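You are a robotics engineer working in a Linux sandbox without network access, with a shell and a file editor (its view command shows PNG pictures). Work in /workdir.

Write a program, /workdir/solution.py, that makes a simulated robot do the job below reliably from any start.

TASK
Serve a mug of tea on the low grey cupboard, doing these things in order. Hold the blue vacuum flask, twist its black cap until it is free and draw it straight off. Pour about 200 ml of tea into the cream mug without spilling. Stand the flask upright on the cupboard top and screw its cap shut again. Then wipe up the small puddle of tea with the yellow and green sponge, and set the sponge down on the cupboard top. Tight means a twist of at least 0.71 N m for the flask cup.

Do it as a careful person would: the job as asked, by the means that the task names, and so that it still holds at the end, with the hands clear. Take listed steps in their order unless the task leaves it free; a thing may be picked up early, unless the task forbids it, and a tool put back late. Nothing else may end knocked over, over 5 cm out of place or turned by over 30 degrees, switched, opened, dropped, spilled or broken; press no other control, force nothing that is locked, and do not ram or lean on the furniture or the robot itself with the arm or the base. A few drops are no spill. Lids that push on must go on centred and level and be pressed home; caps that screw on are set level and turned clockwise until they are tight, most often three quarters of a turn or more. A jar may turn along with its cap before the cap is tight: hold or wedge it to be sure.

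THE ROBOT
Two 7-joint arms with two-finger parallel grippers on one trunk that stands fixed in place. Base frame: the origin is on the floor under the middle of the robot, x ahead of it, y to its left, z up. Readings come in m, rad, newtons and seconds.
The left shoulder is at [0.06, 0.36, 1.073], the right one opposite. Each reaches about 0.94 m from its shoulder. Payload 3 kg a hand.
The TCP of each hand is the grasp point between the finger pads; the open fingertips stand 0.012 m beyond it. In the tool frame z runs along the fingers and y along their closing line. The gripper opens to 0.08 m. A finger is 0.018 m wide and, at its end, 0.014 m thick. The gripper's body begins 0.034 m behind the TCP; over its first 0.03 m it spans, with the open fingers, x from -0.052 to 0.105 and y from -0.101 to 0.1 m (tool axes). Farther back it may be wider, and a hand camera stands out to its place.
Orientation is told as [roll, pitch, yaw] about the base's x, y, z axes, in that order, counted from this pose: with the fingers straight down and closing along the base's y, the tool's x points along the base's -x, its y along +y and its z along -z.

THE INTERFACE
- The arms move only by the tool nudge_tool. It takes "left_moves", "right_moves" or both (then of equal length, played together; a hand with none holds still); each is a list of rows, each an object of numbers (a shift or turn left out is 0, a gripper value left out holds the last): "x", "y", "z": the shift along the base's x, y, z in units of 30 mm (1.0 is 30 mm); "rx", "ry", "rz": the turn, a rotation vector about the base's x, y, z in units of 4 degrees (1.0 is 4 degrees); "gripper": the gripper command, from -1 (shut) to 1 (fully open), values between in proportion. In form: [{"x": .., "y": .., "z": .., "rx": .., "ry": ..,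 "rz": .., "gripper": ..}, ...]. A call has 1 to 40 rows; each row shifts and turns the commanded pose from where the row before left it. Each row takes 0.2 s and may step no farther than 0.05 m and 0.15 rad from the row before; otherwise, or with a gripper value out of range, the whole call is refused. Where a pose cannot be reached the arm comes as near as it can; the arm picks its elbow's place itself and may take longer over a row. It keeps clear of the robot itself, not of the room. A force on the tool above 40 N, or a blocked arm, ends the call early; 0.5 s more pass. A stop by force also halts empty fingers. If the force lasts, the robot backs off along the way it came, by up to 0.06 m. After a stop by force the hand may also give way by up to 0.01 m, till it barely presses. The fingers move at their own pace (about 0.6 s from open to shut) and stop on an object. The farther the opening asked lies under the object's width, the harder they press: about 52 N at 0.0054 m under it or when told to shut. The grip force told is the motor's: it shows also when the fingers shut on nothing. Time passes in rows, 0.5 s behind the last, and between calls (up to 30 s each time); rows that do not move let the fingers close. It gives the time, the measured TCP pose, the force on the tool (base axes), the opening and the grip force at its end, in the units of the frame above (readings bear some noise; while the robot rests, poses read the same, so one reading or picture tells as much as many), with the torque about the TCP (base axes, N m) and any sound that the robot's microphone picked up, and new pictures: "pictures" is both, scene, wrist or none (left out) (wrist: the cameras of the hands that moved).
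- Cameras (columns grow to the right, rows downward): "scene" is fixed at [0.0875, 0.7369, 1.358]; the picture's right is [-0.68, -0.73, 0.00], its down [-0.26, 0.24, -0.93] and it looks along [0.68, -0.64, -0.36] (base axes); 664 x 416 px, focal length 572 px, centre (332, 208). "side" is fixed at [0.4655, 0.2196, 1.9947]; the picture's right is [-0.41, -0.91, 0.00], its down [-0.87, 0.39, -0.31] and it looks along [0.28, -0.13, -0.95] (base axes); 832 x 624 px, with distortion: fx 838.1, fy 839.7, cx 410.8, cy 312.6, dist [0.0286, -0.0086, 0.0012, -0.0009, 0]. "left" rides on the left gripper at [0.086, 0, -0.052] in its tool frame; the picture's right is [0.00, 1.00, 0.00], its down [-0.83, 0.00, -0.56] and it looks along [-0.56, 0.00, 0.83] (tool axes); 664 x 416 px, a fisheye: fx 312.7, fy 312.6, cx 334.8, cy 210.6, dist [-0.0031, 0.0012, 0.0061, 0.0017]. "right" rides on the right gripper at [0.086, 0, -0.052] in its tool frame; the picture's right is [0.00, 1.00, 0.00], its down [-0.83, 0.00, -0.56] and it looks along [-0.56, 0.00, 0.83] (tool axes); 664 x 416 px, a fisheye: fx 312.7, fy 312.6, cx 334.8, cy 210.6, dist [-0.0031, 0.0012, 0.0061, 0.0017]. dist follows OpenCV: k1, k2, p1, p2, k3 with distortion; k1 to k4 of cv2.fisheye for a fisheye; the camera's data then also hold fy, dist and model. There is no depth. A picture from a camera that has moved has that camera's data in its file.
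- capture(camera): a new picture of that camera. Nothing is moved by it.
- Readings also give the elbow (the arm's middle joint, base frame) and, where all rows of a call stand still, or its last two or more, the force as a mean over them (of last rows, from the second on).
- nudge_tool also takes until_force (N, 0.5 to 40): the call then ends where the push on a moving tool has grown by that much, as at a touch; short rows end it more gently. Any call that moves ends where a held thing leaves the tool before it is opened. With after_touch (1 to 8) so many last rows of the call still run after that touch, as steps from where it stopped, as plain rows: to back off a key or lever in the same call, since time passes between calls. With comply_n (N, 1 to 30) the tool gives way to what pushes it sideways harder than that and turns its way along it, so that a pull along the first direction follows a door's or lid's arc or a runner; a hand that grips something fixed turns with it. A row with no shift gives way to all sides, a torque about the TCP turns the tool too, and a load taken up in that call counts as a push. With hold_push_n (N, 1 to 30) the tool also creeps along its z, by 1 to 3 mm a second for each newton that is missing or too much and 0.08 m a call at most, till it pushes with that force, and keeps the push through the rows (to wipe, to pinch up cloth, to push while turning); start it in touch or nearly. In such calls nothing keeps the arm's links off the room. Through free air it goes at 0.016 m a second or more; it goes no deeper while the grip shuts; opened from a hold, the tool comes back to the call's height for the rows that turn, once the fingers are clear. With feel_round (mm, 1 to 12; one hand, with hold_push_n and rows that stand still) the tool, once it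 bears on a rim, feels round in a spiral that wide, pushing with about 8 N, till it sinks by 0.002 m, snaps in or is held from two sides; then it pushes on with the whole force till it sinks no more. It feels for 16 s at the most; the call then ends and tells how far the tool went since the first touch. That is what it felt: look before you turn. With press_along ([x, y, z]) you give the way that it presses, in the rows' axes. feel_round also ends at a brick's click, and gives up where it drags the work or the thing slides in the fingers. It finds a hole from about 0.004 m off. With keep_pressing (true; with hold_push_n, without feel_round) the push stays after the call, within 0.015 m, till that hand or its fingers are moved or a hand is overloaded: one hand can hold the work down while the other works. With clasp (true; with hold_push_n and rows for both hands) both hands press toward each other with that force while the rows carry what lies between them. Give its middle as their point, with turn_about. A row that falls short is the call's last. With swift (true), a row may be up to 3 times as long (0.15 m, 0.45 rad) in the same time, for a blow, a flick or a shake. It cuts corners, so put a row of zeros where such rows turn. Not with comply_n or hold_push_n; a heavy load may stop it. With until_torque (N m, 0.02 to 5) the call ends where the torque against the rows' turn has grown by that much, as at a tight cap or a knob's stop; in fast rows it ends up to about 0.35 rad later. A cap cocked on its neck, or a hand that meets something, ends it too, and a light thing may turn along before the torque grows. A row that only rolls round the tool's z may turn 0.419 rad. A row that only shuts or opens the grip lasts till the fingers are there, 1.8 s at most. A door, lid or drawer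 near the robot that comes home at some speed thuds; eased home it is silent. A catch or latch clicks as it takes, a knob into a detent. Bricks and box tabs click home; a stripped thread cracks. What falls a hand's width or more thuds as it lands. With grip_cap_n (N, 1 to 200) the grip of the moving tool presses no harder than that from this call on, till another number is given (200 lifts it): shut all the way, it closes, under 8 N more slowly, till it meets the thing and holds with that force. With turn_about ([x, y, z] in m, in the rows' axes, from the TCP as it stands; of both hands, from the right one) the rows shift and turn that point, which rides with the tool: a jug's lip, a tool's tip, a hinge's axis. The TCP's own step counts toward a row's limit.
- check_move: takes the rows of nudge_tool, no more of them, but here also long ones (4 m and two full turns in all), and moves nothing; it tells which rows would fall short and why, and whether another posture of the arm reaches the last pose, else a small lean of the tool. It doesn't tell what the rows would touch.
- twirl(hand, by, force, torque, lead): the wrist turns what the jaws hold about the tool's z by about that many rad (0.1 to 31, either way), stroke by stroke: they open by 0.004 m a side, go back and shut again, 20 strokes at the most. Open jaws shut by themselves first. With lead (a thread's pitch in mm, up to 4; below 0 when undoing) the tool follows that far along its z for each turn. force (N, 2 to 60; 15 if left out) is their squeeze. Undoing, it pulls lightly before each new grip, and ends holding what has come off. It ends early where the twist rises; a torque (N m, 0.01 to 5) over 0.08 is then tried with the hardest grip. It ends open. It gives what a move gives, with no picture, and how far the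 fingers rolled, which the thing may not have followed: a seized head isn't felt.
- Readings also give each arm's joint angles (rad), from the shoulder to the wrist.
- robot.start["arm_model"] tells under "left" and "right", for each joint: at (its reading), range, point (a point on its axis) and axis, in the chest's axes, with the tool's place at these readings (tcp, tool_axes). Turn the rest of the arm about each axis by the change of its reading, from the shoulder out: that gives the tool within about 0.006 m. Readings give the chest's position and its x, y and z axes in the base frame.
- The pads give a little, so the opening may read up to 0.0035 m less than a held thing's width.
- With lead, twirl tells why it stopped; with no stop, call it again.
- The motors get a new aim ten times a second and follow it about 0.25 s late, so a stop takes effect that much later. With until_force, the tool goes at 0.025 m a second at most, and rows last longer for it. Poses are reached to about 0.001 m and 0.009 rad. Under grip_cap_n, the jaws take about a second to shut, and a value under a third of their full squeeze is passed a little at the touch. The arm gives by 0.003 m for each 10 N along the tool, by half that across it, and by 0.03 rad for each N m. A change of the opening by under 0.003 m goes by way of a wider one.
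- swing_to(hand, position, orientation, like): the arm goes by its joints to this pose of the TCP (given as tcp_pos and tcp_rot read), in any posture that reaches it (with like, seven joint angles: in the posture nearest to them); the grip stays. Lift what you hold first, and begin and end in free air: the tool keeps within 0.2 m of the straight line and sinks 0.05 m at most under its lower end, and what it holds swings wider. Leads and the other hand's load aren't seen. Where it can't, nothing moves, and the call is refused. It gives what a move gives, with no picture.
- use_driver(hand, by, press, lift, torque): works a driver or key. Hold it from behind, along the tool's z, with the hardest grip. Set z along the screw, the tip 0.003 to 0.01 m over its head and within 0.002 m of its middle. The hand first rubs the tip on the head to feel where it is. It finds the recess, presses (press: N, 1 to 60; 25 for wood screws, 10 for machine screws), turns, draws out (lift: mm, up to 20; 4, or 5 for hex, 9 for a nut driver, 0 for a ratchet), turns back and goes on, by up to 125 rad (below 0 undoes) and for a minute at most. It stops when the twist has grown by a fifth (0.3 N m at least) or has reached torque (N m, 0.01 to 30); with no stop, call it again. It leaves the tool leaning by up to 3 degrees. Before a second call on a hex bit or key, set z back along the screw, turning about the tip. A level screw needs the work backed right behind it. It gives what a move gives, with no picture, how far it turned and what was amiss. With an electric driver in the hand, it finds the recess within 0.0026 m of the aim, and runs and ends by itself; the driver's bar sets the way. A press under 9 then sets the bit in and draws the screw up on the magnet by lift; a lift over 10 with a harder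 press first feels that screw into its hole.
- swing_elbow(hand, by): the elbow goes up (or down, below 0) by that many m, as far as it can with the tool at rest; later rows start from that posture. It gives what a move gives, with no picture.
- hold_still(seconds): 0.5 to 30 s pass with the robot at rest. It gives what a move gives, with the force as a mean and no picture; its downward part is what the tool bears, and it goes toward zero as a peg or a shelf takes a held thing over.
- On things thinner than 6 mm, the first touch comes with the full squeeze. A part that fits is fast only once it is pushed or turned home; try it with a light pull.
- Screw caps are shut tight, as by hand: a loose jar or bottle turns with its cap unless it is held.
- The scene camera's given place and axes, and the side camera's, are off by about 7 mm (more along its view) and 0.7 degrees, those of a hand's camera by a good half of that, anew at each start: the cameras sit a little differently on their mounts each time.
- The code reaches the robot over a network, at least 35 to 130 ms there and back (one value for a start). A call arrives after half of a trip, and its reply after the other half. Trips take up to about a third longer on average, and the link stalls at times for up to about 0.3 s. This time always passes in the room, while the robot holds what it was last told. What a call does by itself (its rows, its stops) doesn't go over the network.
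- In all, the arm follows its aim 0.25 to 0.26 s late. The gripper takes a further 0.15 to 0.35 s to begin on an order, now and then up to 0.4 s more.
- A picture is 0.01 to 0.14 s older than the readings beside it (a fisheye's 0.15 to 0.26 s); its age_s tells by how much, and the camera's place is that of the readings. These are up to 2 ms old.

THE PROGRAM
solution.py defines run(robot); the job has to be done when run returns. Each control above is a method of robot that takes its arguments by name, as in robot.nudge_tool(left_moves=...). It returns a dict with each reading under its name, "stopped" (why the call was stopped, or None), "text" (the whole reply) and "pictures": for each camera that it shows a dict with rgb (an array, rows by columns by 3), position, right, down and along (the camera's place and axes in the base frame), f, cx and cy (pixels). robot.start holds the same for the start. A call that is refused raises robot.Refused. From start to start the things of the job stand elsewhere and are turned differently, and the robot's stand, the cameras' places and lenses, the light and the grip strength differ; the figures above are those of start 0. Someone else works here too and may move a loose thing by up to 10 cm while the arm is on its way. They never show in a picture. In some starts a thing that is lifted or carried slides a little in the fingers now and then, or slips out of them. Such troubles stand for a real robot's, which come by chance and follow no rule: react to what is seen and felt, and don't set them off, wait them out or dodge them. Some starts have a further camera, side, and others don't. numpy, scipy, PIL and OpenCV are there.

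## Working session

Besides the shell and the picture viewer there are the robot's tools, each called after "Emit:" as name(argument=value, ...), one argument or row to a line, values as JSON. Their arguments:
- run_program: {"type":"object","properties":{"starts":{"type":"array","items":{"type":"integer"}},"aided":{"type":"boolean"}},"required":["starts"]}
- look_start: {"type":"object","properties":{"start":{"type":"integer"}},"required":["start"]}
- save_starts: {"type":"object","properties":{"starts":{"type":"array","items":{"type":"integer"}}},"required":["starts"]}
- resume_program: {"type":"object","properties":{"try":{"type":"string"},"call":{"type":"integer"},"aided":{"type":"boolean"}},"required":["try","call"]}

Start 0 reads:
time: 0.0
left_tcp_pos: [0.4848, 0.2442, 1.2327]
left_tcp_rot: [0.0, 0.0, 0.0]
left_force: [0.4, 0.6, 0.0]
left_torque: [0.0, 0.0, 0.01]
left_grip_width: 0.0798
left_grip_force: 0.1
left_joint angles: [0.117, -0.375, 0.122, 2.047, 0.045, 1.468, 0.225]
left_elbow: [0.0193, 0.3539, 1.3983]
right_tcp_pos: [0.6044, -0.2444, 1.2315]
right_tcp_rot: [0.0, 0.0, 0.0]
right_force: [0.8, 0.0, 0.2]
right_torque: [0.0, 0.0, -0.01]
right_grip_width: 0.0803
right_grip_force: 0.1
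right_joint angles: [0.117, -0.012, 0.091, 1.67, 0.002, 1.484, 0.208]
right_elbow: [0.1383, -0.3453, 1.3878]
chest position: [-0.0001, 0.0, 1.073]
chest axes: [[1.0, 0.0, 0.0], [0.0, 1.0, 0.0], [0.0, 0.0, 1.0]]
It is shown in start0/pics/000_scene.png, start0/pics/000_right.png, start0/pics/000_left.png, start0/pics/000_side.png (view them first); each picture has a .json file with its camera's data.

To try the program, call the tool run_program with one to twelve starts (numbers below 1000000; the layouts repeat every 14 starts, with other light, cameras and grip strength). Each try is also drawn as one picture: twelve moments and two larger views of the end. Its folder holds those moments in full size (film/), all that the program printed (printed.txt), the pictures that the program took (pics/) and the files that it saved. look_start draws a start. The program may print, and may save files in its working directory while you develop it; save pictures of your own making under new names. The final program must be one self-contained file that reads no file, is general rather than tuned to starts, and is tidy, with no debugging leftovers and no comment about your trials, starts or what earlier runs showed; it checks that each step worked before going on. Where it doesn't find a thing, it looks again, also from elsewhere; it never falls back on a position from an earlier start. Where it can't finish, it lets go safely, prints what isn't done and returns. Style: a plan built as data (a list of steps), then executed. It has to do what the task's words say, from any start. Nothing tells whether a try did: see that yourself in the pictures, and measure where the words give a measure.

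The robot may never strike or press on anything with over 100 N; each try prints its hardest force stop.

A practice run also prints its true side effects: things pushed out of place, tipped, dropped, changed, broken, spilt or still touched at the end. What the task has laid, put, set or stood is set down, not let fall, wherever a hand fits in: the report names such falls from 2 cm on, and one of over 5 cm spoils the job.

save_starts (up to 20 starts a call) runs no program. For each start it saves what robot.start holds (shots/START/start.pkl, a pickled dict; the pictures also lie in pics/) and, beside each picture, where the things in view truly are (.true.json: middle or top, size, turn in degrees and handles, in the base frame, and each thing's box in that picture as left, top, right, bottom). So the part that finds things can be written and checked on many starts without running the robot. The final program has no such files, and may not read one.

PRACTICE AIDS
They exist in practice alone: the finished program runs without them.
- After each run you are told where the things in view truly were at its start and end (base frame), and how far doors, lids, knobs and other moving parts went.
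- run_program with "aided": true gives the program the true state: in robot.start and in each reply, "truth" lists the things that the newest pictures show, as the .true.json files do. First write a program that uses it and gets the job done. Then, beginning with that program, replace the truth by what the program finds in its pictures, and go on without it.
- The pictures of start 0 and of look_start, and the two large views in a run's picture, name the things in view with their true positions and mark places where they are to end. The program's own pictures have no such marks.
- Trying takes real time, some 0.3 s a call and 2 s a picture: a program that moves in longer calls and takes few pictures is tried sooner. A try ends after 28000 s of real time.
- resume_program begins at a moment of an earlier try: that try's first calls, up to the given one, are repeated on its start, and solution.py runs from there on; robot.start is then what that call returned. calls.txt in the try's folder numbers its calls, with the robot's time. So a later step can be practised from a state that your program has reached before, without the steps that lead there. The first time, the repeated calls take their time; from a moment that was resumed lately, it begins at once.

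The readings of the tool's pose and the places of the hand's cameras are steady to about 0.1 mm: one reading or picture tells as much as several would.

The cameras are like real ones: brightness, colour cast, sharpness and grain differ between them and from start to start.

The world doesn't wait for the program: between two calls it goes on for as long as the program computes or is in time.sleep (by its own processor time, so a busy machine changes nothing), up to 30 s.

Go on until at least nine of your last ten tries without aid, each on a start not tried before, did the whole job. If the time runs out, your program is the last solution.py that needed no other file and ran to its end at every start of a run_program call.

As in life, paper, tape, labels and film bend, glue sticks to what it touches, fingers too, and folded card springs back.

```bash
cd /workdir; ls -laR . | head -60; cat start0/pics/*.json; nproc; free -g; python3 -c "import cv2, numpy, scipy; print(cv2.__version__, numpy.__version__, scipy.__version__)"; pip list 2>/dev/null
```

```text
.:
total 16
drwxr-xr-x  4 agent agent 4096 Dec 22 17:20 .
drwxr-xr-x 22 root  root  4096 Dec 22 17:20 ..
drwxr-xr-x  2 agent agent 4096 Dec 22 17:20 pics
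drwxr-xr-x  3 agent agent 4096 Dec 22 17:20 start0

./pics:
total 8
drwxr-xr-x 2 agent agent 4096 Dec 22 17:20 .
drwxr-xr-x 4 agent agent 4096 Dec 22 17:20 ..

./start0:
total 12
drwxr-xr-x 3 agent agent 4096 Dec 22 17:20 .
drwxr-xr-x 4 agent agent 4096 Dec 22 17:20 ..
drwxr-xr-x 2 agent agent 4096 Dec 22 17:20 pics

./start0/pics:
total 1432
drwxr-xr-x 2 agent agent   4096 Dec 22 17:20 .
drwxr-xr-x 3 agent agent   4096 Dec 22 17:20 ..
-rw-r--r-- 1 agent agent    268 Jan  1  1970 000_left.json
-rw-r--r-- 1 agent agent 287914 Jan  1  1970 000_left.png
-rw-r--r-- 1 agent agent    274 Jan  1  1970 000_right.json
-rw-r--r-- 1 agent agent 285834 Jan  1  1970 000_right.png
-rw-r--r-- 1 agent agent    196 Jan  1  1970 000_scene.json
-rw-r--r-- 1 agent agent 306895 Jan  1  1970 000_scene.png
-rw-r--r-- 1 agent agent    277 Jan  1  1970 000_side.json
-rw-r--r-- 1 agent agent 554268 Jan  1  1970 000_side.png
{"position": [0.3979, 0.245, 1.2837], "right": [0.0001, 1.0, -0.0001], "down": [0.8262, 0.0, 0.5634], "along": [0.5634, -0.0001, -0.8262], "f": 312.7, "cx": 334.8, "cy": 210.6, "fy": 312.6, "dist": [-0.0031, 0.0012, 0.0061, 0.0017], "model": "fisheye", "age_s": 0.229}{"position": [0.5175, -0.2443, 1.2844], "right": [-0.0001, 1.0, -0.0002], "down": [0.8262, 0.0002, 0.5634], "along": [0.5634, -0.0002, -0.8262], "f": 312.7, "cx": 334.8, "cy": 210.6, "fy": 312.6, "dist": [-0.0031, 0.0012, 0.0061, 0.0017], "model": "fisheye", "age_s": 0.212}{"position": [0.0875, 0.7369, 1.358], "right": [-0.6822, -0.7312, 0.0], "down": [-0.2615, 0.244, -0.9339], "along": [0.6828, -0.637, -0.3577], "f": 571.5, "cx": 332.0, "cy": 208.0, "age_s": 0.083}{"position": [0.4655, 0.2196, 1.9947], "right": [-0.4116, -0.9114, 0.0], "down": [-0.866, 0.3911, -0.3117], "along": [0.2841, -0.1283, -0.9502], "f": 838.1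, "cx": 410.8, "cy": 312.6, "fy": 839.7, "dist": [0.0286, -0.0086, 0.0012, -0.0009, 0], "model": "radial", "age_s": 0.099}2
               total        used        free      shared  buff/cache   available
Mem:               3           0           3           0           0           3
Swap:              0           0           0
4.12.0 2.3.5 1.16.1
```

View /workdir/start0/pics/000_scene.png

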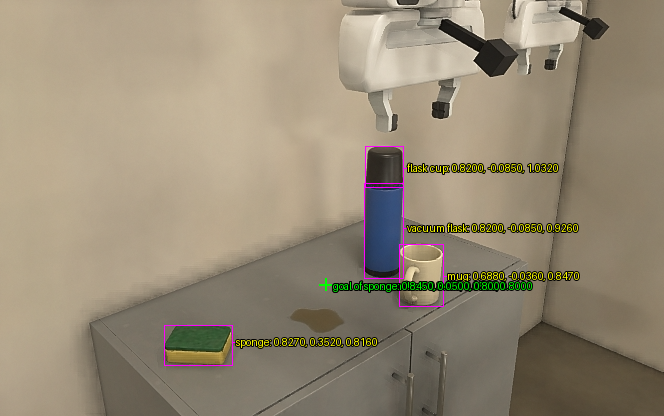

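View /workdir/start0/pics/000_side.png

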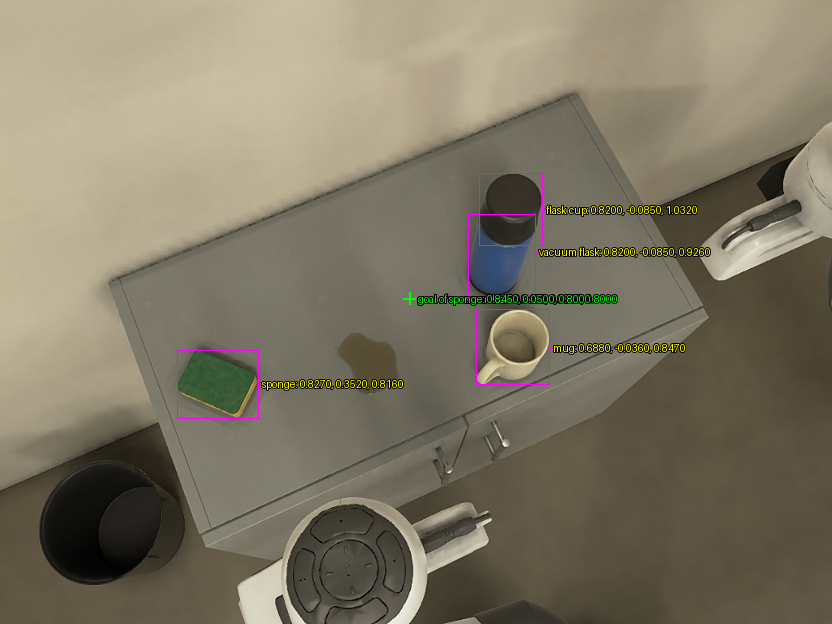

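View /workdir/start0/pics/000_left.png

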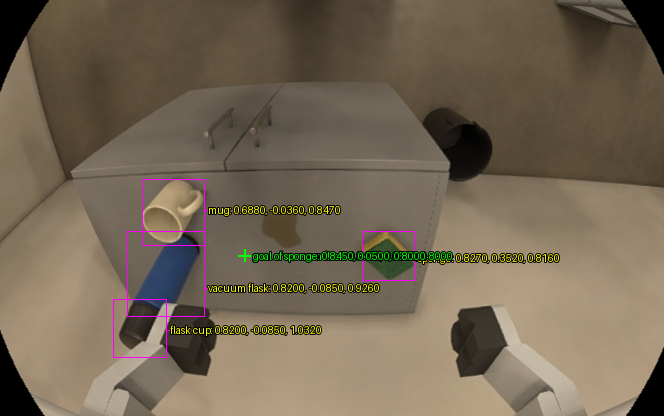

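View /workdir/start0/pics/000_right.png

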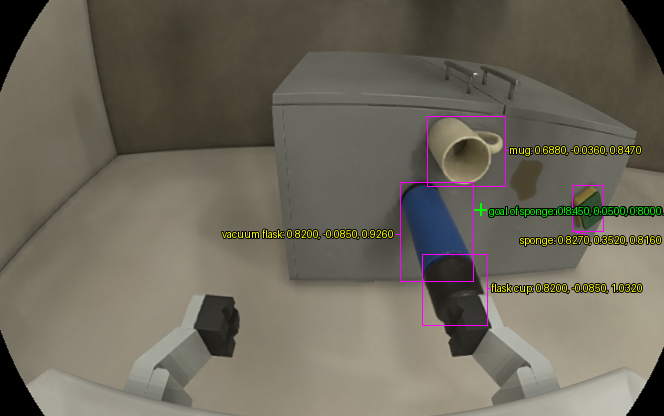

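Emit:
save_starts(
  starts=[0,1,2,3,4,5,6,7,8,9,10,11,12,13,14,15,16,17,18,19],
)

```text
shots/0: start.pkl, pics/000_scene.true.json, pics/000_right.true.json, pics/000_left.true.json, pics/000_side.true.json
shots/1: start.pkl, pics/000_scene.true.json, pics/000_right.true.json, pics/000_left.true.json, pics/000_side.true.json
shots/2: start.pkl, pics/000_scene.true.json, pics/000_right.true.json, pics/000_left.true.json, pics/000_side.true.json
shots/3: start.pkl, pics/000_scene.true.json, pics/000_right.true.json, pics/000_left.true.json, pics/000_side.true.json
shots/4: start.pkl, pics/000_scene.true.json, pics/000_right.true.json, pics/000_left.true.json, pics/000_side.true.json
shots/5: start.pkl, pics/000_scene.true.json, pics/000_right.true.json, pics/000_left.true.json, pics/000_side.true.json
shots/6: start.pkl, pics/000_scene.true.json, pics/000_right.true.json, pics/000_left.true.json, pics/000_side.true.json
shots/7: start.pkl, pics/000_scene.true.json, pics/000_right.true.json, pics/000_left.true.json, pics/000_side.true.json
shots/8: start.pkl, pics/000_scene.true.json, pics/000_right.true.json, pics/000_left.true.json, pics/000_side.true.json
shots/9: start.pkl, pics/000_scene.true.json, pics/000_right.true.json, pics/000_left.true.json, pics/000_side.true.json
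shots/10: start.pkl, pics/000_scene.true.json, pics/000_right.true.json, pics/000_left.true.json, pics/000_side.true.json
shots/11: start.pkl, pics/000_scene.true.json, pics/000_right.true.json, pics/000_left.true.json, pics/000_side.true.json
shots/12: start.pkl, pics/000_scene.true.json, pics/000_right.true.json, pics/000_left.true.json, pics/000_side.true.json
shots/13: start.pkl, pics/000_scene.true.json, pics/000_right.true.json, pics/000_left.true.json, pics/000_side.true.json
shots/14: start.pkl, pics/000_scene.true.json, pics/000_right.true.json, pics/000_left.true.json, pics/000_side.true.json
shots/15: start.pkl, pics/000_scene.true.json, pics/000_right.true.json, pics/000_left.true.json, pics/000_side.true.json
shots/16: start.pkl, pics/000_scene.true.json, pics/000_right.true.json, pics/000_left.true.json, pics/000_side.true.json
shots/17: start.pkl, pics/000_scene.true.json, pics/000_right.true.json, pics/000_left.true.json, pics/000_side.true.json
shots/18: start.pkl, pics/000_scene.true.json, pics/000_right.true.json, pics/000_left.true.json, pics/000_side.true.json
shots/19: start.pkl, pics/000_scene.true.json, pics/000_right.true.json, pics/000_left.true.json, pics/000_side.true.json
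```

```bash
cd /workdir; ls shots/0 shots/0/pics; cat shots/0/pics/000_side.true.json; echo; python3 -c "
import pickle
s=pickle.load(open('shots/0/start.pkl','rb'))
for k,v in s.items():
    if k=='pictures':
        for c,p in v.items(): print(c,{a:(b if a!='rgb' else b.shape) for a,b in p.items()})
    else: print(k,repr(v))
"
```

```text
shots/0:
pics
start.pkl

shots/0/pics:
000_left.json
000_left.png
000_left.true.json
000_right.json
000_right.png
000_right.true.json
000_scene.json
000_scene.png
000_scene.true.json
000_side.json
000_side.png
000_side.true.json
{"time_s": 0.0, "things": [{"name": "vacuum flask", "centre": [0.82, -0.085, 0.926], "size": [0.076, 0.076, 0.253], "yaw": 119.0, "tilt": 0, "foot_top_z": [0.8, 1.053], "box": [468, 214, 535, 296]}, {"name": "mug", "centre": [0.688, -0.036, 0.847], "size": [0.116, 0.078, 0.095], "yaw": 110.0, "tilt": 0, "foot_top_z": [0.8, 0.895], "handles": [[0.67, 0.014, 0.855]], "box": [476, 309, 549, 384]}, {"name": "low cupboard top", "top": [0.845, 0.05, 0.8], "size": [0.79, 0.39], "yaw": -90.0}, {"name": "sponge", "centre": [0.827, 0.352, 0.816], "corners": [[0.84, 0.404, 0.803], [0.774, 0.344, 0.803], [0.814, 0.3, 0.803], [0.88, 0.36, 0.817]], "top_z": 0.832, "box": [177, 350, 258, 418]}, {"name": "flask cup", "centre": [0.82, -0.085, 1.032], "size": [0.074, 0.072, 0.066], "yaw": 119.0, "tilt": 0, "foot_top_z": [0.999, 1.065], "box": [479, 173, 542, 245]}]}
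stopped None
text 'time: 0.0\nleft_tcp_pos: [0.4848, 0.2442, 1.2327]\nleft_tcp_rot: [0.0, 0.0, 0.0]\nleft_force: [0.4, 0.6, 0.0]\nleft_torque: [0.0, 0.0, 0.01]\nleft_grip_width: 0.0798\nleft_grip_force: 0.1\nleft_joint angles: [0.117, -0.375, 0.122, 2.047, 0.045, 1.468, 0.225]\nleft_elbow: [0.0193, 0.3539, 1.3983]\nright_tcp_pos: [0.6044, -0.2444, 1.2315]\nright_tcp_rot: [0.0, 0.0, 0.0]\nright_force: [0.8, 0.0, 0.2]\nright_torque: [0.0, 0.0, -0.01]\nright_grip_width: 0.0803\nright_grip_force: 0.1\nright_joint angles: [0.117, -0.012, 0.091, 1.67, 0.002, 1.484, 0.208]\nright_elbow: [0.1383, -0.3453, 1.3878]\nchest position: [-0.0001, 0.0, 1.073]\nchest axes: [[1.0, 0.0, 0.0], [0.0, 1.0, 0.0], [0.0, 0.0, 1.0]]'
time 0.0
left_tcp_pos [0.4848, 0.2442, 1.2327]
left_tcp_rot [0.0, 0.0, 0.0]
left_force [0.4, 0.6, 0.0]
left_torque [0.0, 0.0, 0.01]
left_grip_width 0.0798
left_grip_force 0.1
left_joint angles [0.117, -0.375, 0.122, 2.047, 0.045, 1.468, 0.225]
left_elbow [0.0193, 0.3539, 1.3983]
right_tcp_pos [0.6044, -0.2444, 1.2315]
right_tcp_rot [0.0, 0.0, 0.0]
right_force [0.8, 0.0, 0.2]
right_torque [0.0, 0.0, -0.01]
right_grip_width 0.0803
right_grip_force 0.1
right_joint angles [0.117, -0.012, 0.091, 1.67, 0.002, 1.484, 0.208]
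right_elbow [0.1383, -0.3453, 1.3878]
chest position [-0.0001, 0.0, 1.073]
chest axes [[1.0, 0.0, 0.0], [0.0, 1.0, 0.0], [0.0, 0.0, 1.0]]
scene {'position': array([0.0875, 0.7369, 1.358 ]), 'right': array([-0.6822, -0.7312,  0.    ]), 'down': array([-0.2615,  0.244 , -0.9339]), 'along': array([ 0.6828, -0.637 , -0.3577]), 'f': 571.5, 'cx': 332.0, 'cy': 208.0, 'age_s': 0.083, 'rgb': (416, 664, 3)}
right {'position': array([ 0.5175, -0.2443,  1.2844]), 'right': array([-1.e-04,  1.e+00, -2.e-04]), 'down': array([8.262e-01, 2.000e-04, 5.634e-01]), 'along': array([ 5.634e-01, -2.000e-04, -8.262e-01]), 'f': 312.7, 'cx': 334.8, 'cy': 210.6, 'fy': 312.6, 'dist': array([-0.0031,  0.0012,  0.0061,  0.0017]), 'model': 'fisheye', 'age_s': 0.212, 'rgb': (416, 664, 3)}
left {'position': array([0.3979, 0.245 , 1.2837]), 'right': array([ 1.e-04,  1.e+00, -1.e-04]), 'down': array([0.8262, 0.    , 0.5634]), 'along': array([ 5.634e-01, -1.000e-04, -8.262e-01]), 'f': 312.7, 'cx': 334.8, 'cy': 210.6, 'fy': 312.6, 'dist': array([-0.0031,  0.0012,  0.0061,  0.0017]), 'model': 'fisheye', 'age_s': 0.229, 'rgb': (416, 664, 3)}
side {'position': array([0.4655, 0.2196, 1.9947]), 'right': array([-0.4116, -0.9114,  0.    ]), 'down': array([-0.866 ,  0.3911, -0.3117]), 'along': array([ 0.2841, -0.1283, -0.9502]), 'f': 838.1, 'cx': 410.8, 'cy': 312.6, 'fy': 839.7, 'dist': array([ 0.0286, -0.0086,  0.0012, -0.0009,  0.    ]), 'model': 'radial', 'age_s': 0.099, 'rgb': (624, 832, 3)}
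arm_model {'left': {'at': [0.11624, -0.37594, 0.12182, 2.04657, 0.04485, 1.46852, 0.22497], 'range': [[-2.86234, 2.86234], [-1.72788, 1.72788], [-2.86234, 2.86234], [0.10472, 3.03687], [-2.86234, 2.86234], [-0.57596, 3.12414], [-3.64774, 2.07694]], 'point': [[0.06, 0.36, 0.0], [0.06, 0.36, 0.0], [-0.0552, 0.3735, 0.2939], [0.0193, 0.3547, 0.324], [0.399, 0.264, 0.3668], [0.399, 0.264, 0.3668], [0.4848, 0.2443, 0.2597]], 'axis': [[0.0, 0.0, -1.0], [0.116, 0.9932, 0.0], [0.3647, -0.0426, -0.9302], [0.2274, 0.9728, 0.0446], [-0.9697, 0.2219, 0.1022], [0.2231, 0.9748, 0.0], [0.0001, 0.0, 1.0]], 'slides': [False, False, False, False, False, False, False], 'tcp': [0.4848, 0.2443, 0.1597], 'tool_axes': [[-1.0, 0.0, 0.0001], [0.0, 1.0, 0.0], [-0.0001, 0.0, -1.0]]}, 'right': {'at': [0.11694, -0.01222, 0.09163, 1.67063, 0.00105, 1.48301, 0.20822], 'range': [[-2.86234, 2.86234], [-1.72788, 1.72788], [-2.86234, 2.86234], [0.10472, 3.03687], [-2.86234, 2.86234], [-0.57596, 3.12414], [-3.64774, 2.07694]], 'point': [[0.06, -0.36, 0.0], [0.06, -0.36, 0.0], [0.0562, -0.3604, 0.316], [0.1369, -0.3434, 0.317], [0.5182, -0.2626, 0.3655], [0.5182, -0.2626, 0.3655], [0.6043, -0.2444, 0.2585]], 'axis': [[0.0, 0.0, 1.0], [-0.1167, 0.9932, 0.0], [-0.0121, -0.0014, 0.9999], [-0.207, 0.9783, -0.0011], [0.9746, 0.2061, -0.0876], [-0.2069, 0.9784, -0.0001], [0.0001, 0.0, -1.0]], 'slides': [False, False, False, False, False, False, False], 'tcp': [0.6043, -0.2445, 0.1585], 'tool_axes': [[-1.0, -0.0001, -0.0001], [-0.0001, 1.0, 0.0], [0.0001, 0.0, -1.0]]}}
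```

```bash
cd /workdir; cat > summ.py <<'E'
import pickle,json,glob,sys
for i in range(20):
    s=pickle.load(open(f'shots/{i}/start.pkl','rb'))
    T={}
    for f in glob.glob(f'shots/{i}/pics/*.true.json'):
        for t in json.load(open(f))['things']: T[t['name']]=t
    print(i,list(s['pictures']),s['left_tcp_pos'],s['right_tcp_pos'],s['chest position'],s['pictures']['scene']['position'])
    for n in sorted(T):
        t=dict(T[n]);t.pop('box',None);t.pop('name')
        print('    ',n,t)
E
python3 summ.py
```

```text
0 ['scene', 'right', 'left', 'side'] [0.4848, 0.2442, 1.2327] [0.6044, -0.2444, 1.2315] [-0.0001, 0.0, 1.073] [0.0875 0.7369 1.358 ]
     flask cup {'centre': [0.82, -0.085, 1.032], 'size': [0.074, 0.072, 0.066], 'yaw': 119.0, 'tilt': 0, 'foot_top_z': [0.999, 1.065]}
     low cupboard top {'top': [0.845, 0.05, 0.8], 'size': [0.79, 0.39], 'yaw': -90.0}
     mug {'centre': [0.688, -0.036, 0.847], 'size': [0.116, 0.078, 0.095], 'yaw': 110.0, 'tilt': 0, 'foot_top_z': [0.8, 0.895], 'handles': [[0.67, 0.014, 0.855]]}
     sponge {'centre': [0.827, 0.352, 0.816], 'corners': [[0.84, 0.404, 0.803], [0.774, 0.344, 0.803], [0.814, 0.3, 0.803], [0.88, 0.36, 0.817]], 'top_z': 0.832}
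     vacuum flask {'centre': [0.82, -0.085, 0.926], 'size': [0.076, 0.076, 0.253], 'yaw': 119.0, 'tilt': 0, 'foot_top_z': [0.8, 1.053]}
1 ['scene', 'right', 'left', 'side'] [0.5578, 0.1723, 1.2119] [0.4985, -0.2266, 1.2468] [-0.0001, -0.0001, 1.073] [0.0092 1.0464 1.4239]
     flask cup {'centre': [0.726, -0.107, 1.032], 'size': [0.074, 0.072, 0.066], 'yaw': -136.0, 'tilt': 0, 'foot_top_z': [0.999, 1.065]}
     low cupboard top {'top': [0.795, 0.0, 0.8], 'size': [0.79, 0.39], 'yaw': -90.0}
     mug {'centre': [0.802, -0.349, 0.847], 'size': [0.116, 0.078, 0.095], 'yaw': 151.0, 'tilt': 0, 'foot_top_z': [0.8, 0.895], 'handles': [[0.755, -0.324, 0.855]]}
     sponge {'centre': [0.833, 0.214, 0.816], 'corners': [[0.845, 0.267, 0.817], [0.789, 0.245, 0.803], [0.822, 0.161, 0.803], [0.877, 0.183, 0.803]], 'top_z': 0.832}
     vacuum flask {'centre': [0.726, -0.107, 0.926], 'size': [0.076, 0.076, 0.253], 'yaw': -136.0, 'tilt': 0, 'foot_top_z': [0.8, 1.053]}
2 ['scene', 'right', 'left', 'side'] [0.6708, 0.184, 1.191] [0.5319, -0.3298, 1.2721] [0.0, -0.0, 1.0728] [ 0.8266 -0.9543  1.2561]
     flask cup {'centre': [0.717, -0.272, 1.032], 'size': [0.074, 0.072, 0.066], 'yaw': -36.0, 'tilt': 0, 'foot_top_z': [0.999, 1.065]}
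     low cupboard top {'top': [0.795, 0.0, 0.8], 'size': [0.79, 0.39], 'yaw': -90.0}
     mug {'centre': [0.919, -0.192, 0.847], 'size': [0.116, 0.078, 0.095], 'yaw': -80.0, 'tilt': 0, 'foot_top_z': [0.8, 0.895], 'handles': [[0.928, -0.244, 0.855]]}
     sponge {'centre': [0.704, 0.322, 0.816], 'corners': [[0.704, 0.376, 0.817], [0.654, 0.302, 0.829], [0.704, 0.268, 0.817], [0.754, 0.342, 0.803]], 'top_z': 0.832}
     vacuum flask {'centre': [0.717, -0.272, 0.926], 'size': [0.076, 0.076, 0.253], 'yaw': -36.0, 'tilt': 0, 'foot_top_z': [0.8, 1.053]}
3 ['scene', 'right', 'left', 'side'] [0.5722, 0.3496, 1.2854] [0.498, -0.1467, 1.2506] [0.0, -0.0001, 1.0729] [0.1305 0.8201 1.2856]
     flask cup {'centre': [0.722, -0.004, 1.032], 'size': [0.074, 0.072, 0.066], 'yaw': 50.0, 'tilt': 0, 'foot_top_z': [0.999, 1.065]}
     low cupboard top {'top': [0.795, 0.1, 0.8], 'size': [0.79, 0.39], 'yaw': -90.0}
     mug {'centre': [0.957, -0.1, 0.847], 'size': [0.116, 0.078, 0.095], 'yaw': -76.0, 'tilt': 0, 'foot_top_z': [0.8, 0.895], 'handles': [[0.971, -0.152, 0.855]]}
     sponge {'centre': [0.876, 0.096, 0.816], 'corners': [[0.908, 0.139, 0.817], [0.824, 0.109, 0.829], [0.844, 0.053, 0.817], [0.928, 0.083, 0.803]], 'top_z': 0.832}
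     vacuum flask {'centre': [0.722, -0.004, 0.926], 'size': [0.076, 0.076, 0.253], 'yaw': 50.0, 'tilt': 0, 'foot_top_z': [0.8, 1.053]}
4 ['scene', 'right', 'left', 'side'] [0.5493, 0.3051, 1.1854] [0.5729, -0.1951, 1.247] [0.0001, 0.0001, 1.0731] [0.859  1.0411 1.3223]
     flask cup {'centre': [0.765, -0.106, 1.032], 'size': [0.074, 0.072, 0.066], 'yaw': 28.0, 'tilt': 0, 'foot_top_z': [0.999, 1.065]}
     low cupboard top {'top': [0.845, 0.1, 0.8], 'size': [0.79, 0.39], 'yaw': -90.0}
     mug {'centre': [0.951, -0.126, 0.847], 'size': [0.116, 0.078, 0.095], 'yaw': 67.0, 'tilt': 0, 'foot_top_z': [0.8, 0.895], 'handles': [[0.972, -0.076, 0.855]]}
     sponge {'centre': [0.747, 0.425, 0.816], 'corners': [[0.761, 0.477, 0.803], [0.694, 0.418, 0.803], [0.733, 0.373, 0.817], [0.8, 0.432, 0.829]], 'top_z': 0.832}
     vacuum flask {'centre': [0.765, -0.106, 0.926], 'size': [0.076, 0.076, 0.253], 'yaw': 29.0, 'tilt': 0, 'foot_top_z': [0.8, 1.053]}
5 ['scene', 'right', 'left', 'side'] [0.56, 0.2015, 1.2648] [0.5236, -0.2538, 1.2487] [-0.0001, 0.0001, 1.0728] [0.0991 1.0932 1.467 ]
     flask cup {'centre': [0.821, -0.056, 1.032], 'size': [0.074, 0.072, 0.066], 'yaw': -50.0, 'tilt': 0, 'foot_top_z': [0.999, 1.065]}
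     low cupboard top {'top': [0.795, 0.0, 0.8], 'size': [0.79, 0.39], 'yaw': -90.0}
     mug {'centre': [0.702, -0.196, 0.847], 'size': [0.116, 0.078, 0.095], 'yaw': 153.0, 'tilt': 0, 'foot_top_z': [0.8, 0.895], 'handles': [[0.655, -0.171, 0.855]]}
     sponge {'centre': [0.919, 0.152, 0.816], 'corners': [[0.934, 0.204, 0.803], [0.865, 0.147, 0.817], [0.904, 0.1, 0.803], [0.973, 0.158, 0.803]], 'top_z': 0.832}
     vacuum flask {'centre': [0.821, -0.056, 0.926], 'size': [0.076, 0.076, 0.253], 'yaw': -50.0, 'tilt': 0, 'foot_top_z': [0.8, 1.053]}
6 ['scene', 'right', 'left', 'side'] [0.4965, 0.2884, 1.2571] [0.6149, -0.2608, 1.1989] [0.0001, -0.0001, 1.0732] [0.1104 0.8967 1.2371]
     flask cup {'centre': [0.632, -0.128, 1.032], 'size': [0.074, 0.072, 0.066], 'yaw': -24.0, 'tilt': 0, 'foot_top_z': [0.999, 1.065]}
     low cupboard top {'top': [0.795, 0.1, 0.8], 'size': [0.79, 0.39], 'yaw': -90.0}
     mug {'centre': [0.786, -0.085, 0.847], 'size': [0.116, 0.078, 0.095], 'yaw': -147.0, 'tilt': 0, 'foot_top_z': [0.8, 0.895], 'handles': [[0.741, -0.114, 0.855]]}
     sponge {'centre': [0.77, 0.338, 0.816], 'corners': [[0.76, 0.391, 0.829], [0.717, 0.349, 0.803], [0.78, 0.285, 0.803], [0.823, 0.327, 0.803]], 'top_z': 0.832}
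     vacuum flask {'centre': [0.632, -0.128, 0.926], 'size': [0.076, 0.076, 0.253], 'yaw': -24.0, 'tilt': 0, 'foot_top_z': [0.8, 1.053]}
7 ['scene', 'right', 'left', 'side'] [0.5415, 0.2727, 1.25] [0.5669, -0.1961, 1.1957] [0.0, -0.0, 1.073] [0.6944 0.9913 1.3874]
     flask cup {'centre': [0.636, -0.076, 1.032], 'size': [0.074, 0.072, 0.066], 'yaw': -35.0, 'tilt': 0, 'foot_top_z': [0.999, 1.065]}
     low cupboard top {'top': [0.795, 0.05, 0.8], 'size': [0.79, 0.39], 'yaw': -90.0}
     mug {'centre': [0.772, -0.198, 0.847], 'size': [0.116, 0.078, 0.095], 'yaw': 144.0, 'tilt': 0, 'foot_top_z': [0.8, 0.895], 'handles': [[0.729, -0.166, 0.855]]}
     sponge {'centre': [0.683, 0.393, 0.816], 'corners': [[0.698, 0.445, 0.803], [0.641, 0.427, 0.817], [0.668, 0.341, 0.829], [0.725, 0.359, 0.803]], 'top_z': 0.832}
     vacuum flask {'centre': [0.636, -0.076, 0.926], 'size': [0.076, 0.076, 0.253], 'yaw': -34.0, 'tilt': 0, 'foot_top_z': [0.8, 1.053]}
8 ['scene', 'right', 'left', 'side'] [0.5414, 0.2151, 1.2199] [0.4649, -0.2269, 1.2605] [-0.0001, 0.0, 1.073] [ 0.1287 -0.6886  1.3026]
     flask cup {'centre': [0.83, -0.071, 1.032], 'size': [0.074, 0.072, 0.066], 'yaw': -105.0, 'tilt': 0, 'foot_top_z': [0.999, 1.065]}
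     low cupboard top {'top': [0.795, 0.1, 0.8], 'size': [0.79, 0.39], 'yaw': -90.0}
     mug {'centre': [0.638, -0.139, 0.847], 'size': [0.116, 0.078, 0.095], 'yaw': 87.0, 'tilt': 0, 'foot_top_z': [0.8, 0.895], 'handles': [[0.64, -0.086, 0.855]]}
     sponge {'centre': [0.925, 0.165, 0.816], 'corners': [[0.926, 0.219, 0.803], [0.876, 0.186, 0.803], [0.924, 0.111, 0.829], [0.974, 0.144, 0.803]], 'top_z': 0.832}
     vacuum flask {'centre': [0.83, -0.071, 0.926], 'size': [0.076, 0.076, 0.253], 'yaw': -105.0, 'tilt': 0, 'foot_top_z': [0.8, 1.053]}
9 ['scene', 'right', 'left', 'side'] [0.559, 0.2788, 1.1956] [0.574, -0.1842, 1.247] [-0.0002, 0.0, 1.073] [ 0.3258 -0.7791  1.2614]
     low cupboard top {'top': [0.795, 0.1, 0.8], 'size': [0.79, 0.39], 'yaw': -90.0}
     mug {'centre': [0.681, -0.111, 0.847], 'size': [0.116, 0.078, 0.095], 'yaw': 126.0, 'tilt': 0, 'foot_top_z': [0.8, 0.895], 'handles': [[0.65, -0.067, 0.855]]}
     sponge {'centre': [0.861, 0.215, 0.816], 'corners': [[0.832, 0.261, 0.803], [0.808, 0.206, 0.803], [0.89, 0.169, 0.829], [0.914, 0.224, 0.803]], 'top_z': 0.832}
     vacuum flask {'centre': [0.915, 0.038, 0.926], 'size': [0.076, 0.076, 0.253], 'yaw': -87.0, 'tilt': 0, 'foot_top_z': [0.8, 1.053]}
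10 ['scene', 'right', 'left', 'side'] [0.5094, 0.2778, 1.2306] [0.5917, -0.2509, 1.2735] [0.0001, 0.0, 1.0731] [0.7582 0.9727 1.4166]
     flask cup {'centre': [0.656, -0.005, 1.032], 'size': [0.074, 0.072, 0.066], 'yaw': 90.0, 'tilt': 0, 'foot_top_z': [0.999, 1.065]}
     low cupboard top {'top': [0.795, 0.05, 0.8], 'size': [0.79, 0.39], 'yaw': -90.0}
     mug {'centre': [0.815, -0.23, 0.847], 'size': [0.116, 0.078, 0.095], 'yaw': -137.0, 'tilt': 0, 'foot_top_z': [0.8, 0.895], 'handles': [[0.776, -0.267, 0.855]]}
     sponge {'centre': [0.883, 0.21, 0.816], 'corners': [[0.865, 0.261, 0.803], [0.829, 0.213, 0.817], [0.901, 0.159, 0.829], [0.937, 0.207, 0.803]], 'top_z': 0.832}
     vacuum flask {'centre': [0.656, -0.005, 0.926], 'size': [0.076, 0.076, 0.253], 'yaw': 90.0, 'tilt': 0, 'foot_top_z': [0.8, 1.053]}
11 ['scene', 'right', 'left', 'side'] [0.5324, 0.2209, 1.2526] [0.5238, -0.2229, 1.2122] [0.0002, -0.0, 1.0728] [0.8575 1.0137 1.2275]
     flask cup {'centre': [0.73, -0.115, 1.032], 'size': [0.074, 0.072, 0.066], 'yaw': -95.0, 'tilt': 0, 'foot_top_z': [0.999, 1.065]}
     low cupboard top {'top': [0.795, 0.05, 0.8], 'size': [0.79, 0.39], 'yaw': -90.0}
     mug {'centre': [0.836, -0.253, 0.847], 'size': [0.116, 0.078, 0.095], 'yaw': -65.0, 'tilt': 0, 'foot_top_z': [0.8, 0.895], 'handles': [[0.859, -0.302, 0.855]]}
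     sponge {'centre': [0.664, 0.308, 0.816], 'corners': [[0.664, 0.362, 0.817], [0.614, 0.329, 0.803], [0.664, 0.254, 0.803], [0.714, 0.287, 0.803]], 'top_z': 0.832}
     vacuum flask {'centre': [0.73, -0.115, 0.926], 'size': [0.076, 0.076, 0.253], 'yaw': -95.0, 'tilt': 0, 'foot_top_z': [0.8, 1.053]}
12 ['scene', 'right', 'left', 'side'] [0.5285, 0.3273, 1.2286] [0.6295, -0.1757, 1.2474] [-0.0001, -0.0002, 1.0729] [0.6942 1.0536 1.3287]
     flask cup {'centre': [0.656, 0.067, 1.032], 'size': [0.074, 0.072, 0.066], 'yaw': 84.0, 'tilt': 0, 'foot_top_z': [0.999, 1.065]}
     low cupboard top {'top': [0.795, 0.1, 0.8], 'size': [0.79, 0.39], 'yaw': -90.0}
     mug {'centre': [0.783, 0.006, 0.847], 'size': [0.116, 0.078, 0.095], 'yaw': 137.0, 'tilt': 0, 'foot_top_z': [0.8, 0.895], 'handles': [[0.743, 0.042, 0.855]]}
     sponge {'centre': [0.701, 0.393, 0.816], 'corners': [[0.694, 0.447, 0.803], [0.649, 0.407, 0.817], [0.708, 0.34, 0.829], [0.753, 0.379, 0.817]], 'top_z': 0.832}
     vacuum flask {'centre': [0.656, 0.067, 0.926], 'size': [0.076, 0.076, 0.253], 'yaw': 84.0, 'tilt': 0, 'foot_top_z': [0.8, 1.053]}
13 ['scene', 'right', 'left', 'side'] [0.6117, 0.2217, 1.2937] [0.6073, -0.3474, 1.214] [0.0, 0.0001, 1.0731] [ 0.4439 -0.8093  1.3395]
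     flask cup {'centre': [0.82, -0.175, 1.032], 'size': [0.074, 0.072, 0.066], 'yaw': -33.0, 'tilt': 0, 'foot_top_z': [0.999, 1.065]}
     low cupboard top {'top': [0.795, 0.05, 0.8], 'size': [0.79, 0.39], 'yaw': -90.0}
     mug {'centre': [0.816, -0.29, 0.847], 'size': [0.116, 0.078, 0.095], 'yaw': -172.0, 'tilt': 0, 'foot_top_z': [0.8, 0.895], 'handles': [[0.763, -0.297, 0.855]]}
     sponge {'centre': [0.82, 0.057, 0.816], 'corners': [[0.781, 0.095, 0.803], [0.77, 0.036, 0.803], [0.858, 0.019, 0.817], [0.87, 0.078, 0.803]], 'top_z': 0.832}
     vacuum flask {'centre': [0.82, -0.175, 0.926], 'size': [0.076, 0.076, 0.253], 'yaw': -33.0, 'tilt': 0, 'foot_top_z': [0.8, 1.053]}
14 ['scene', 'right', 'left', 'side'] [0.4901, 0.2306, 1.2286] [0.5526, -0.1718, 1.187] [0.0001, 0.0, 1.0731] [0.7364 1.017  1.2949]
     flask cup {'centre': [0.82, -0.085, 1.032], 'size': [0.074, 0.072, 0.066], 'yaw': 119.0, 'tilt': 0, 'foot_top_z': [0.999, 1.065]}
     low cupboard top {'top': [0.845, 0.05, 0.8], 'size': [0.79, 0.39], 'yaw': -90.0}
     mug {'centre': [0.688, -0.036, 0.847], 'size': [0.116, 0.078, 0.095], 'yaw': 110.0, 'tilt': 0, 'foot_top_z': [0.8, 0.895], 'handles': [[0.67, 0.014, 0.855]]}
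     sponge {'centre': [0.827, 0.352, 0.816], 'corners': [[0.84, 0.404, 0.803], [0.774, 0.344, 0.803], [0.814, 0.3, 0.803], [0.88, 0.36, 0.817]], 'top_z': 0.832}
     vacuum flask {'centre': [0.82, -0.085, 0.926], 'size': [0.076, 0.076, 0.253], 'yaw': 119.0, 'tilt': 0, 'foot_top_z': [0.8, 1.053]}
15 ['scene', 'right', 'left', 'side'] [0.6103, 0.2096, 1.273] [0.5132, -0.2466, 1.2383] [0.0001, -0.0001, 1.0732] [0.2747 0.8021 1.3647]
     flask cup {'centre': [0.726, -0.107, 1.032], 'size': [0.074, 0.072, 0.066], 'yaw': -136.0, 'tilt': 0, 'foot_top_z': [0.999, 1.065]}
     low cupboard top {'top': [0.795, 0.0, 0.8], 'size': [0.79, 0.39], 'yaw': -90.0}
     mug {'centre': [0.802, -0.349, 0.847], 'size': [0.116, 0.078, 0.095], 'yaw': 151.0, 'tilt': 0, 'foot_top_z': [0.8, 0.895], 'handles': [[0.755, -0.324, 0.855]]}
     sponge {'centre': [0.833, 0.214, 0.816], 'corners': [[0.845, 0.267, 0.817], [0.789, 0.245, 0.803], [0.822, 0.161, 0.803], [0.877, 0.183, 0.803]], 'top_z': 0.832}
     vacuum flask {'centre': [0.726, -0.107, 0.926], 'size': [0.076, 0.076, 0.253], 'yaw': -136.0, 'tilt': 0, 'foot_top_z': [0.8, 1.053]}
16 ['scene', 'right', 'left', 'side'] [0.4631, 0.145, 1.2877] [0.5675, -0.3073, 1.2565] [-0.0, -0.0, 1.0731] [ 0.3245 -0.8511  1.3359]
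     flask cup {'centre': [0.717, -0.272, 1.032], 'size': [0.074, 0.072, 0.066], 'yaw': -36.0, 'tilt': 0, 'foot_top_z': [0.999, 1.065]}
     low cupboard top {'top': [0.795, 0.0, 0.8], 'size': [0.79, 0.39], 'yaw': -90.0}
     mug {'centre': [0.919, -0.192, 0.847], 'size': [0.116, 0.078, 0.095], 'yaw': -80.0, 'tilt': 0, 'foot_top_z': [0.8, 0.895], 'handles': [[0.928, -0.244, 0.855]]}
     sponge {'centre': [0.704, 0.322, 0.816], 'corners': [[0.704, 0.376, 0.817], [0.654, 0.302, 0.829], [0.704, 0.268, 0.817], [0.754, 0.342, 0.803]], 'top_z': 0.832}
     vacuum flask {'centre': [0.717, -0.272, 0.926], 'size': [0.076, 0.076, 0.253], 'yaw': -36.0, 'tilt': 0, 'foot_top_z': [0.8, 1.053]}
17 ['scene', 'right', 'left', 'side'] [0.4663, 0.2425, 1.2295] [0.5166, -0.1347, 1.1966] [0.0001, 0.0001, 1.0732] [0.1084 0.8028 1.2935]
     flask cup {'centre': [0.722, -0.004, 1.032], 'size': [0.074, 0.072, 0.066], 'yaw': 50.0, 'tilt': 0, 'foot_top_z': [0.999, 1.065]}
     low cupboard top {'top': [0.795, 0.1, 0.8], 'size': [0.79, 0.39], 'yaw': -90.0}
     mug {'centre': [0.957, -0.1, 0.847], 'size': [0.116, 0.078, 0.095], 'yaw': -76.0, 'tilt': 0, 'foot_top_z': [0.8, 0.895], 'handles': [[0.971, -0.152, 0.855]]}
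     sponge {'centre': [0.876, 0.096, 0.816], 'corners': [[0.908, 0.139, 0.817], [0.824, 0.109, 0.829], [0.844, 0.053, 0.817], [0.928, 0.083, 0.803]], 'top_z': 0.832}
     vacuum flask {'centre': [0.722, -0.004, 0.926], 'size': [0.076, 0.076, 0.253], 'yaw': 50.0, 'tilt': 0, 'foot_top_z': [0.8, 1.053]}
18 ['scene', 'right', 'left', 'side'] [0.5482, 0.2891, 1.2302] [0.6342, -0.2876, 1.2506] [-0.0, 0.0001, 1.0728] [0.9091 1.3743 1.4179]
     flask cup {'centre': [0.765, -0.106, 1.032], 'size': [0.074, 0.072, 0.066], 'yaw': 28.0, 'tilt': 0, 'foot_top_z': [0.999, 1.065]}
     low cupboard top {'top': [0.845, 0.1, 0.8], 'size': [0.79, 0.39], 'yaw': -90.0}
     mug {'centre': [0.951, -0.126, 0.847], 'size': [0.116, 0.078, 0.095], 'yaw': 67.0, 'tilt': 0, 'foot_top_z': [0.8, 0.895], 'handles': [[0.972, -0.076, 0.855]]}
     sponge {'centre': [0.747, 0.425, 0.816], 'corners': [[0.761, 0.477, 0.803], [0.694, 0.418, 0.803], [0.733, 0.373, 0.817], [0.8, 0.432, 0.829]], 'top_z': 0.832}
     vacuum flask {'centre': [0.765, -0.106, 0.926], 'size': [0.076, 0.076, 0.253], 'yaw': 29.0, 'tilt': 0, 'foot_top_z': [0.8, 1.053]}
19 ['scene', 'right', 'left', 'side'] [0.4885, 0.1995, 1.1967] [0.5176, -0.1816, 1.2752] [-0.0, 0.0001, 1.073] [0.8387 0.8919 1.4384]
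     flask cup {'centre': [0.821, -0.056, 1.032], 'size': [0.074, 0.072, 0.066], 'yaw': -50.0, 'tilt': 0, 'foot_top_z': [0.999, 1.065]}
     low cupboard top {'top': [0.795, 0.0, 0.8], 'size': [0.79, 0.39], 'yaw': -90.0}
     mug {'centre': [0.702, -0.196, 0.847], 'size': [0.116, 0.078, 0.095], 'yaw': 153.0, 'tilt': 0, 'foot_top_z': [0.8, 0.895], 'handles': [[0.655, -0.171, 0.855]]}
     sponge {'centre': [0.919, 0.152, 0.816], 'corners': [[0.934, 0.204, 0.803], [0.865, 0.147, 0.817], [0.904, 0.1, 0.803], [0.973, 0.158, 0.803]], 'top_z': 0.832}
     vacuum flask {'centre': [0.821, -0.056, 0.926], 'size': [0.076, 0.076, 0.253], 'yaw': -50.0, 'tilt': 0, 'foot_top_z': [0.8, 1.053]}
```

```bash
cd /workdir; python3 -c "
import cv2,numpy as np
ims=[cv2.resize(cv2.imread(f'shots/{i}/pics/000_side.png'),(416,312),interpolation=cv2.INTER_AREA) for i in range(16)]
cv2.imwrite('m_side.png',np.vstack([np.hstack(ims[r*4:r*4+4]) for r in range(4)]))
ims=[cv2.resize(cv2.imread(f'shots/{i}/pics/000_scene.png'),(415,260),interpolation=cv2.INTER_AREA) for i in range(16)]
cv2.imwrite('m_scene.png',np.vstack([np.hstack(ims[r*4:r*4+4]) for r in range(4)]))
"
```

```text
(no output)
```

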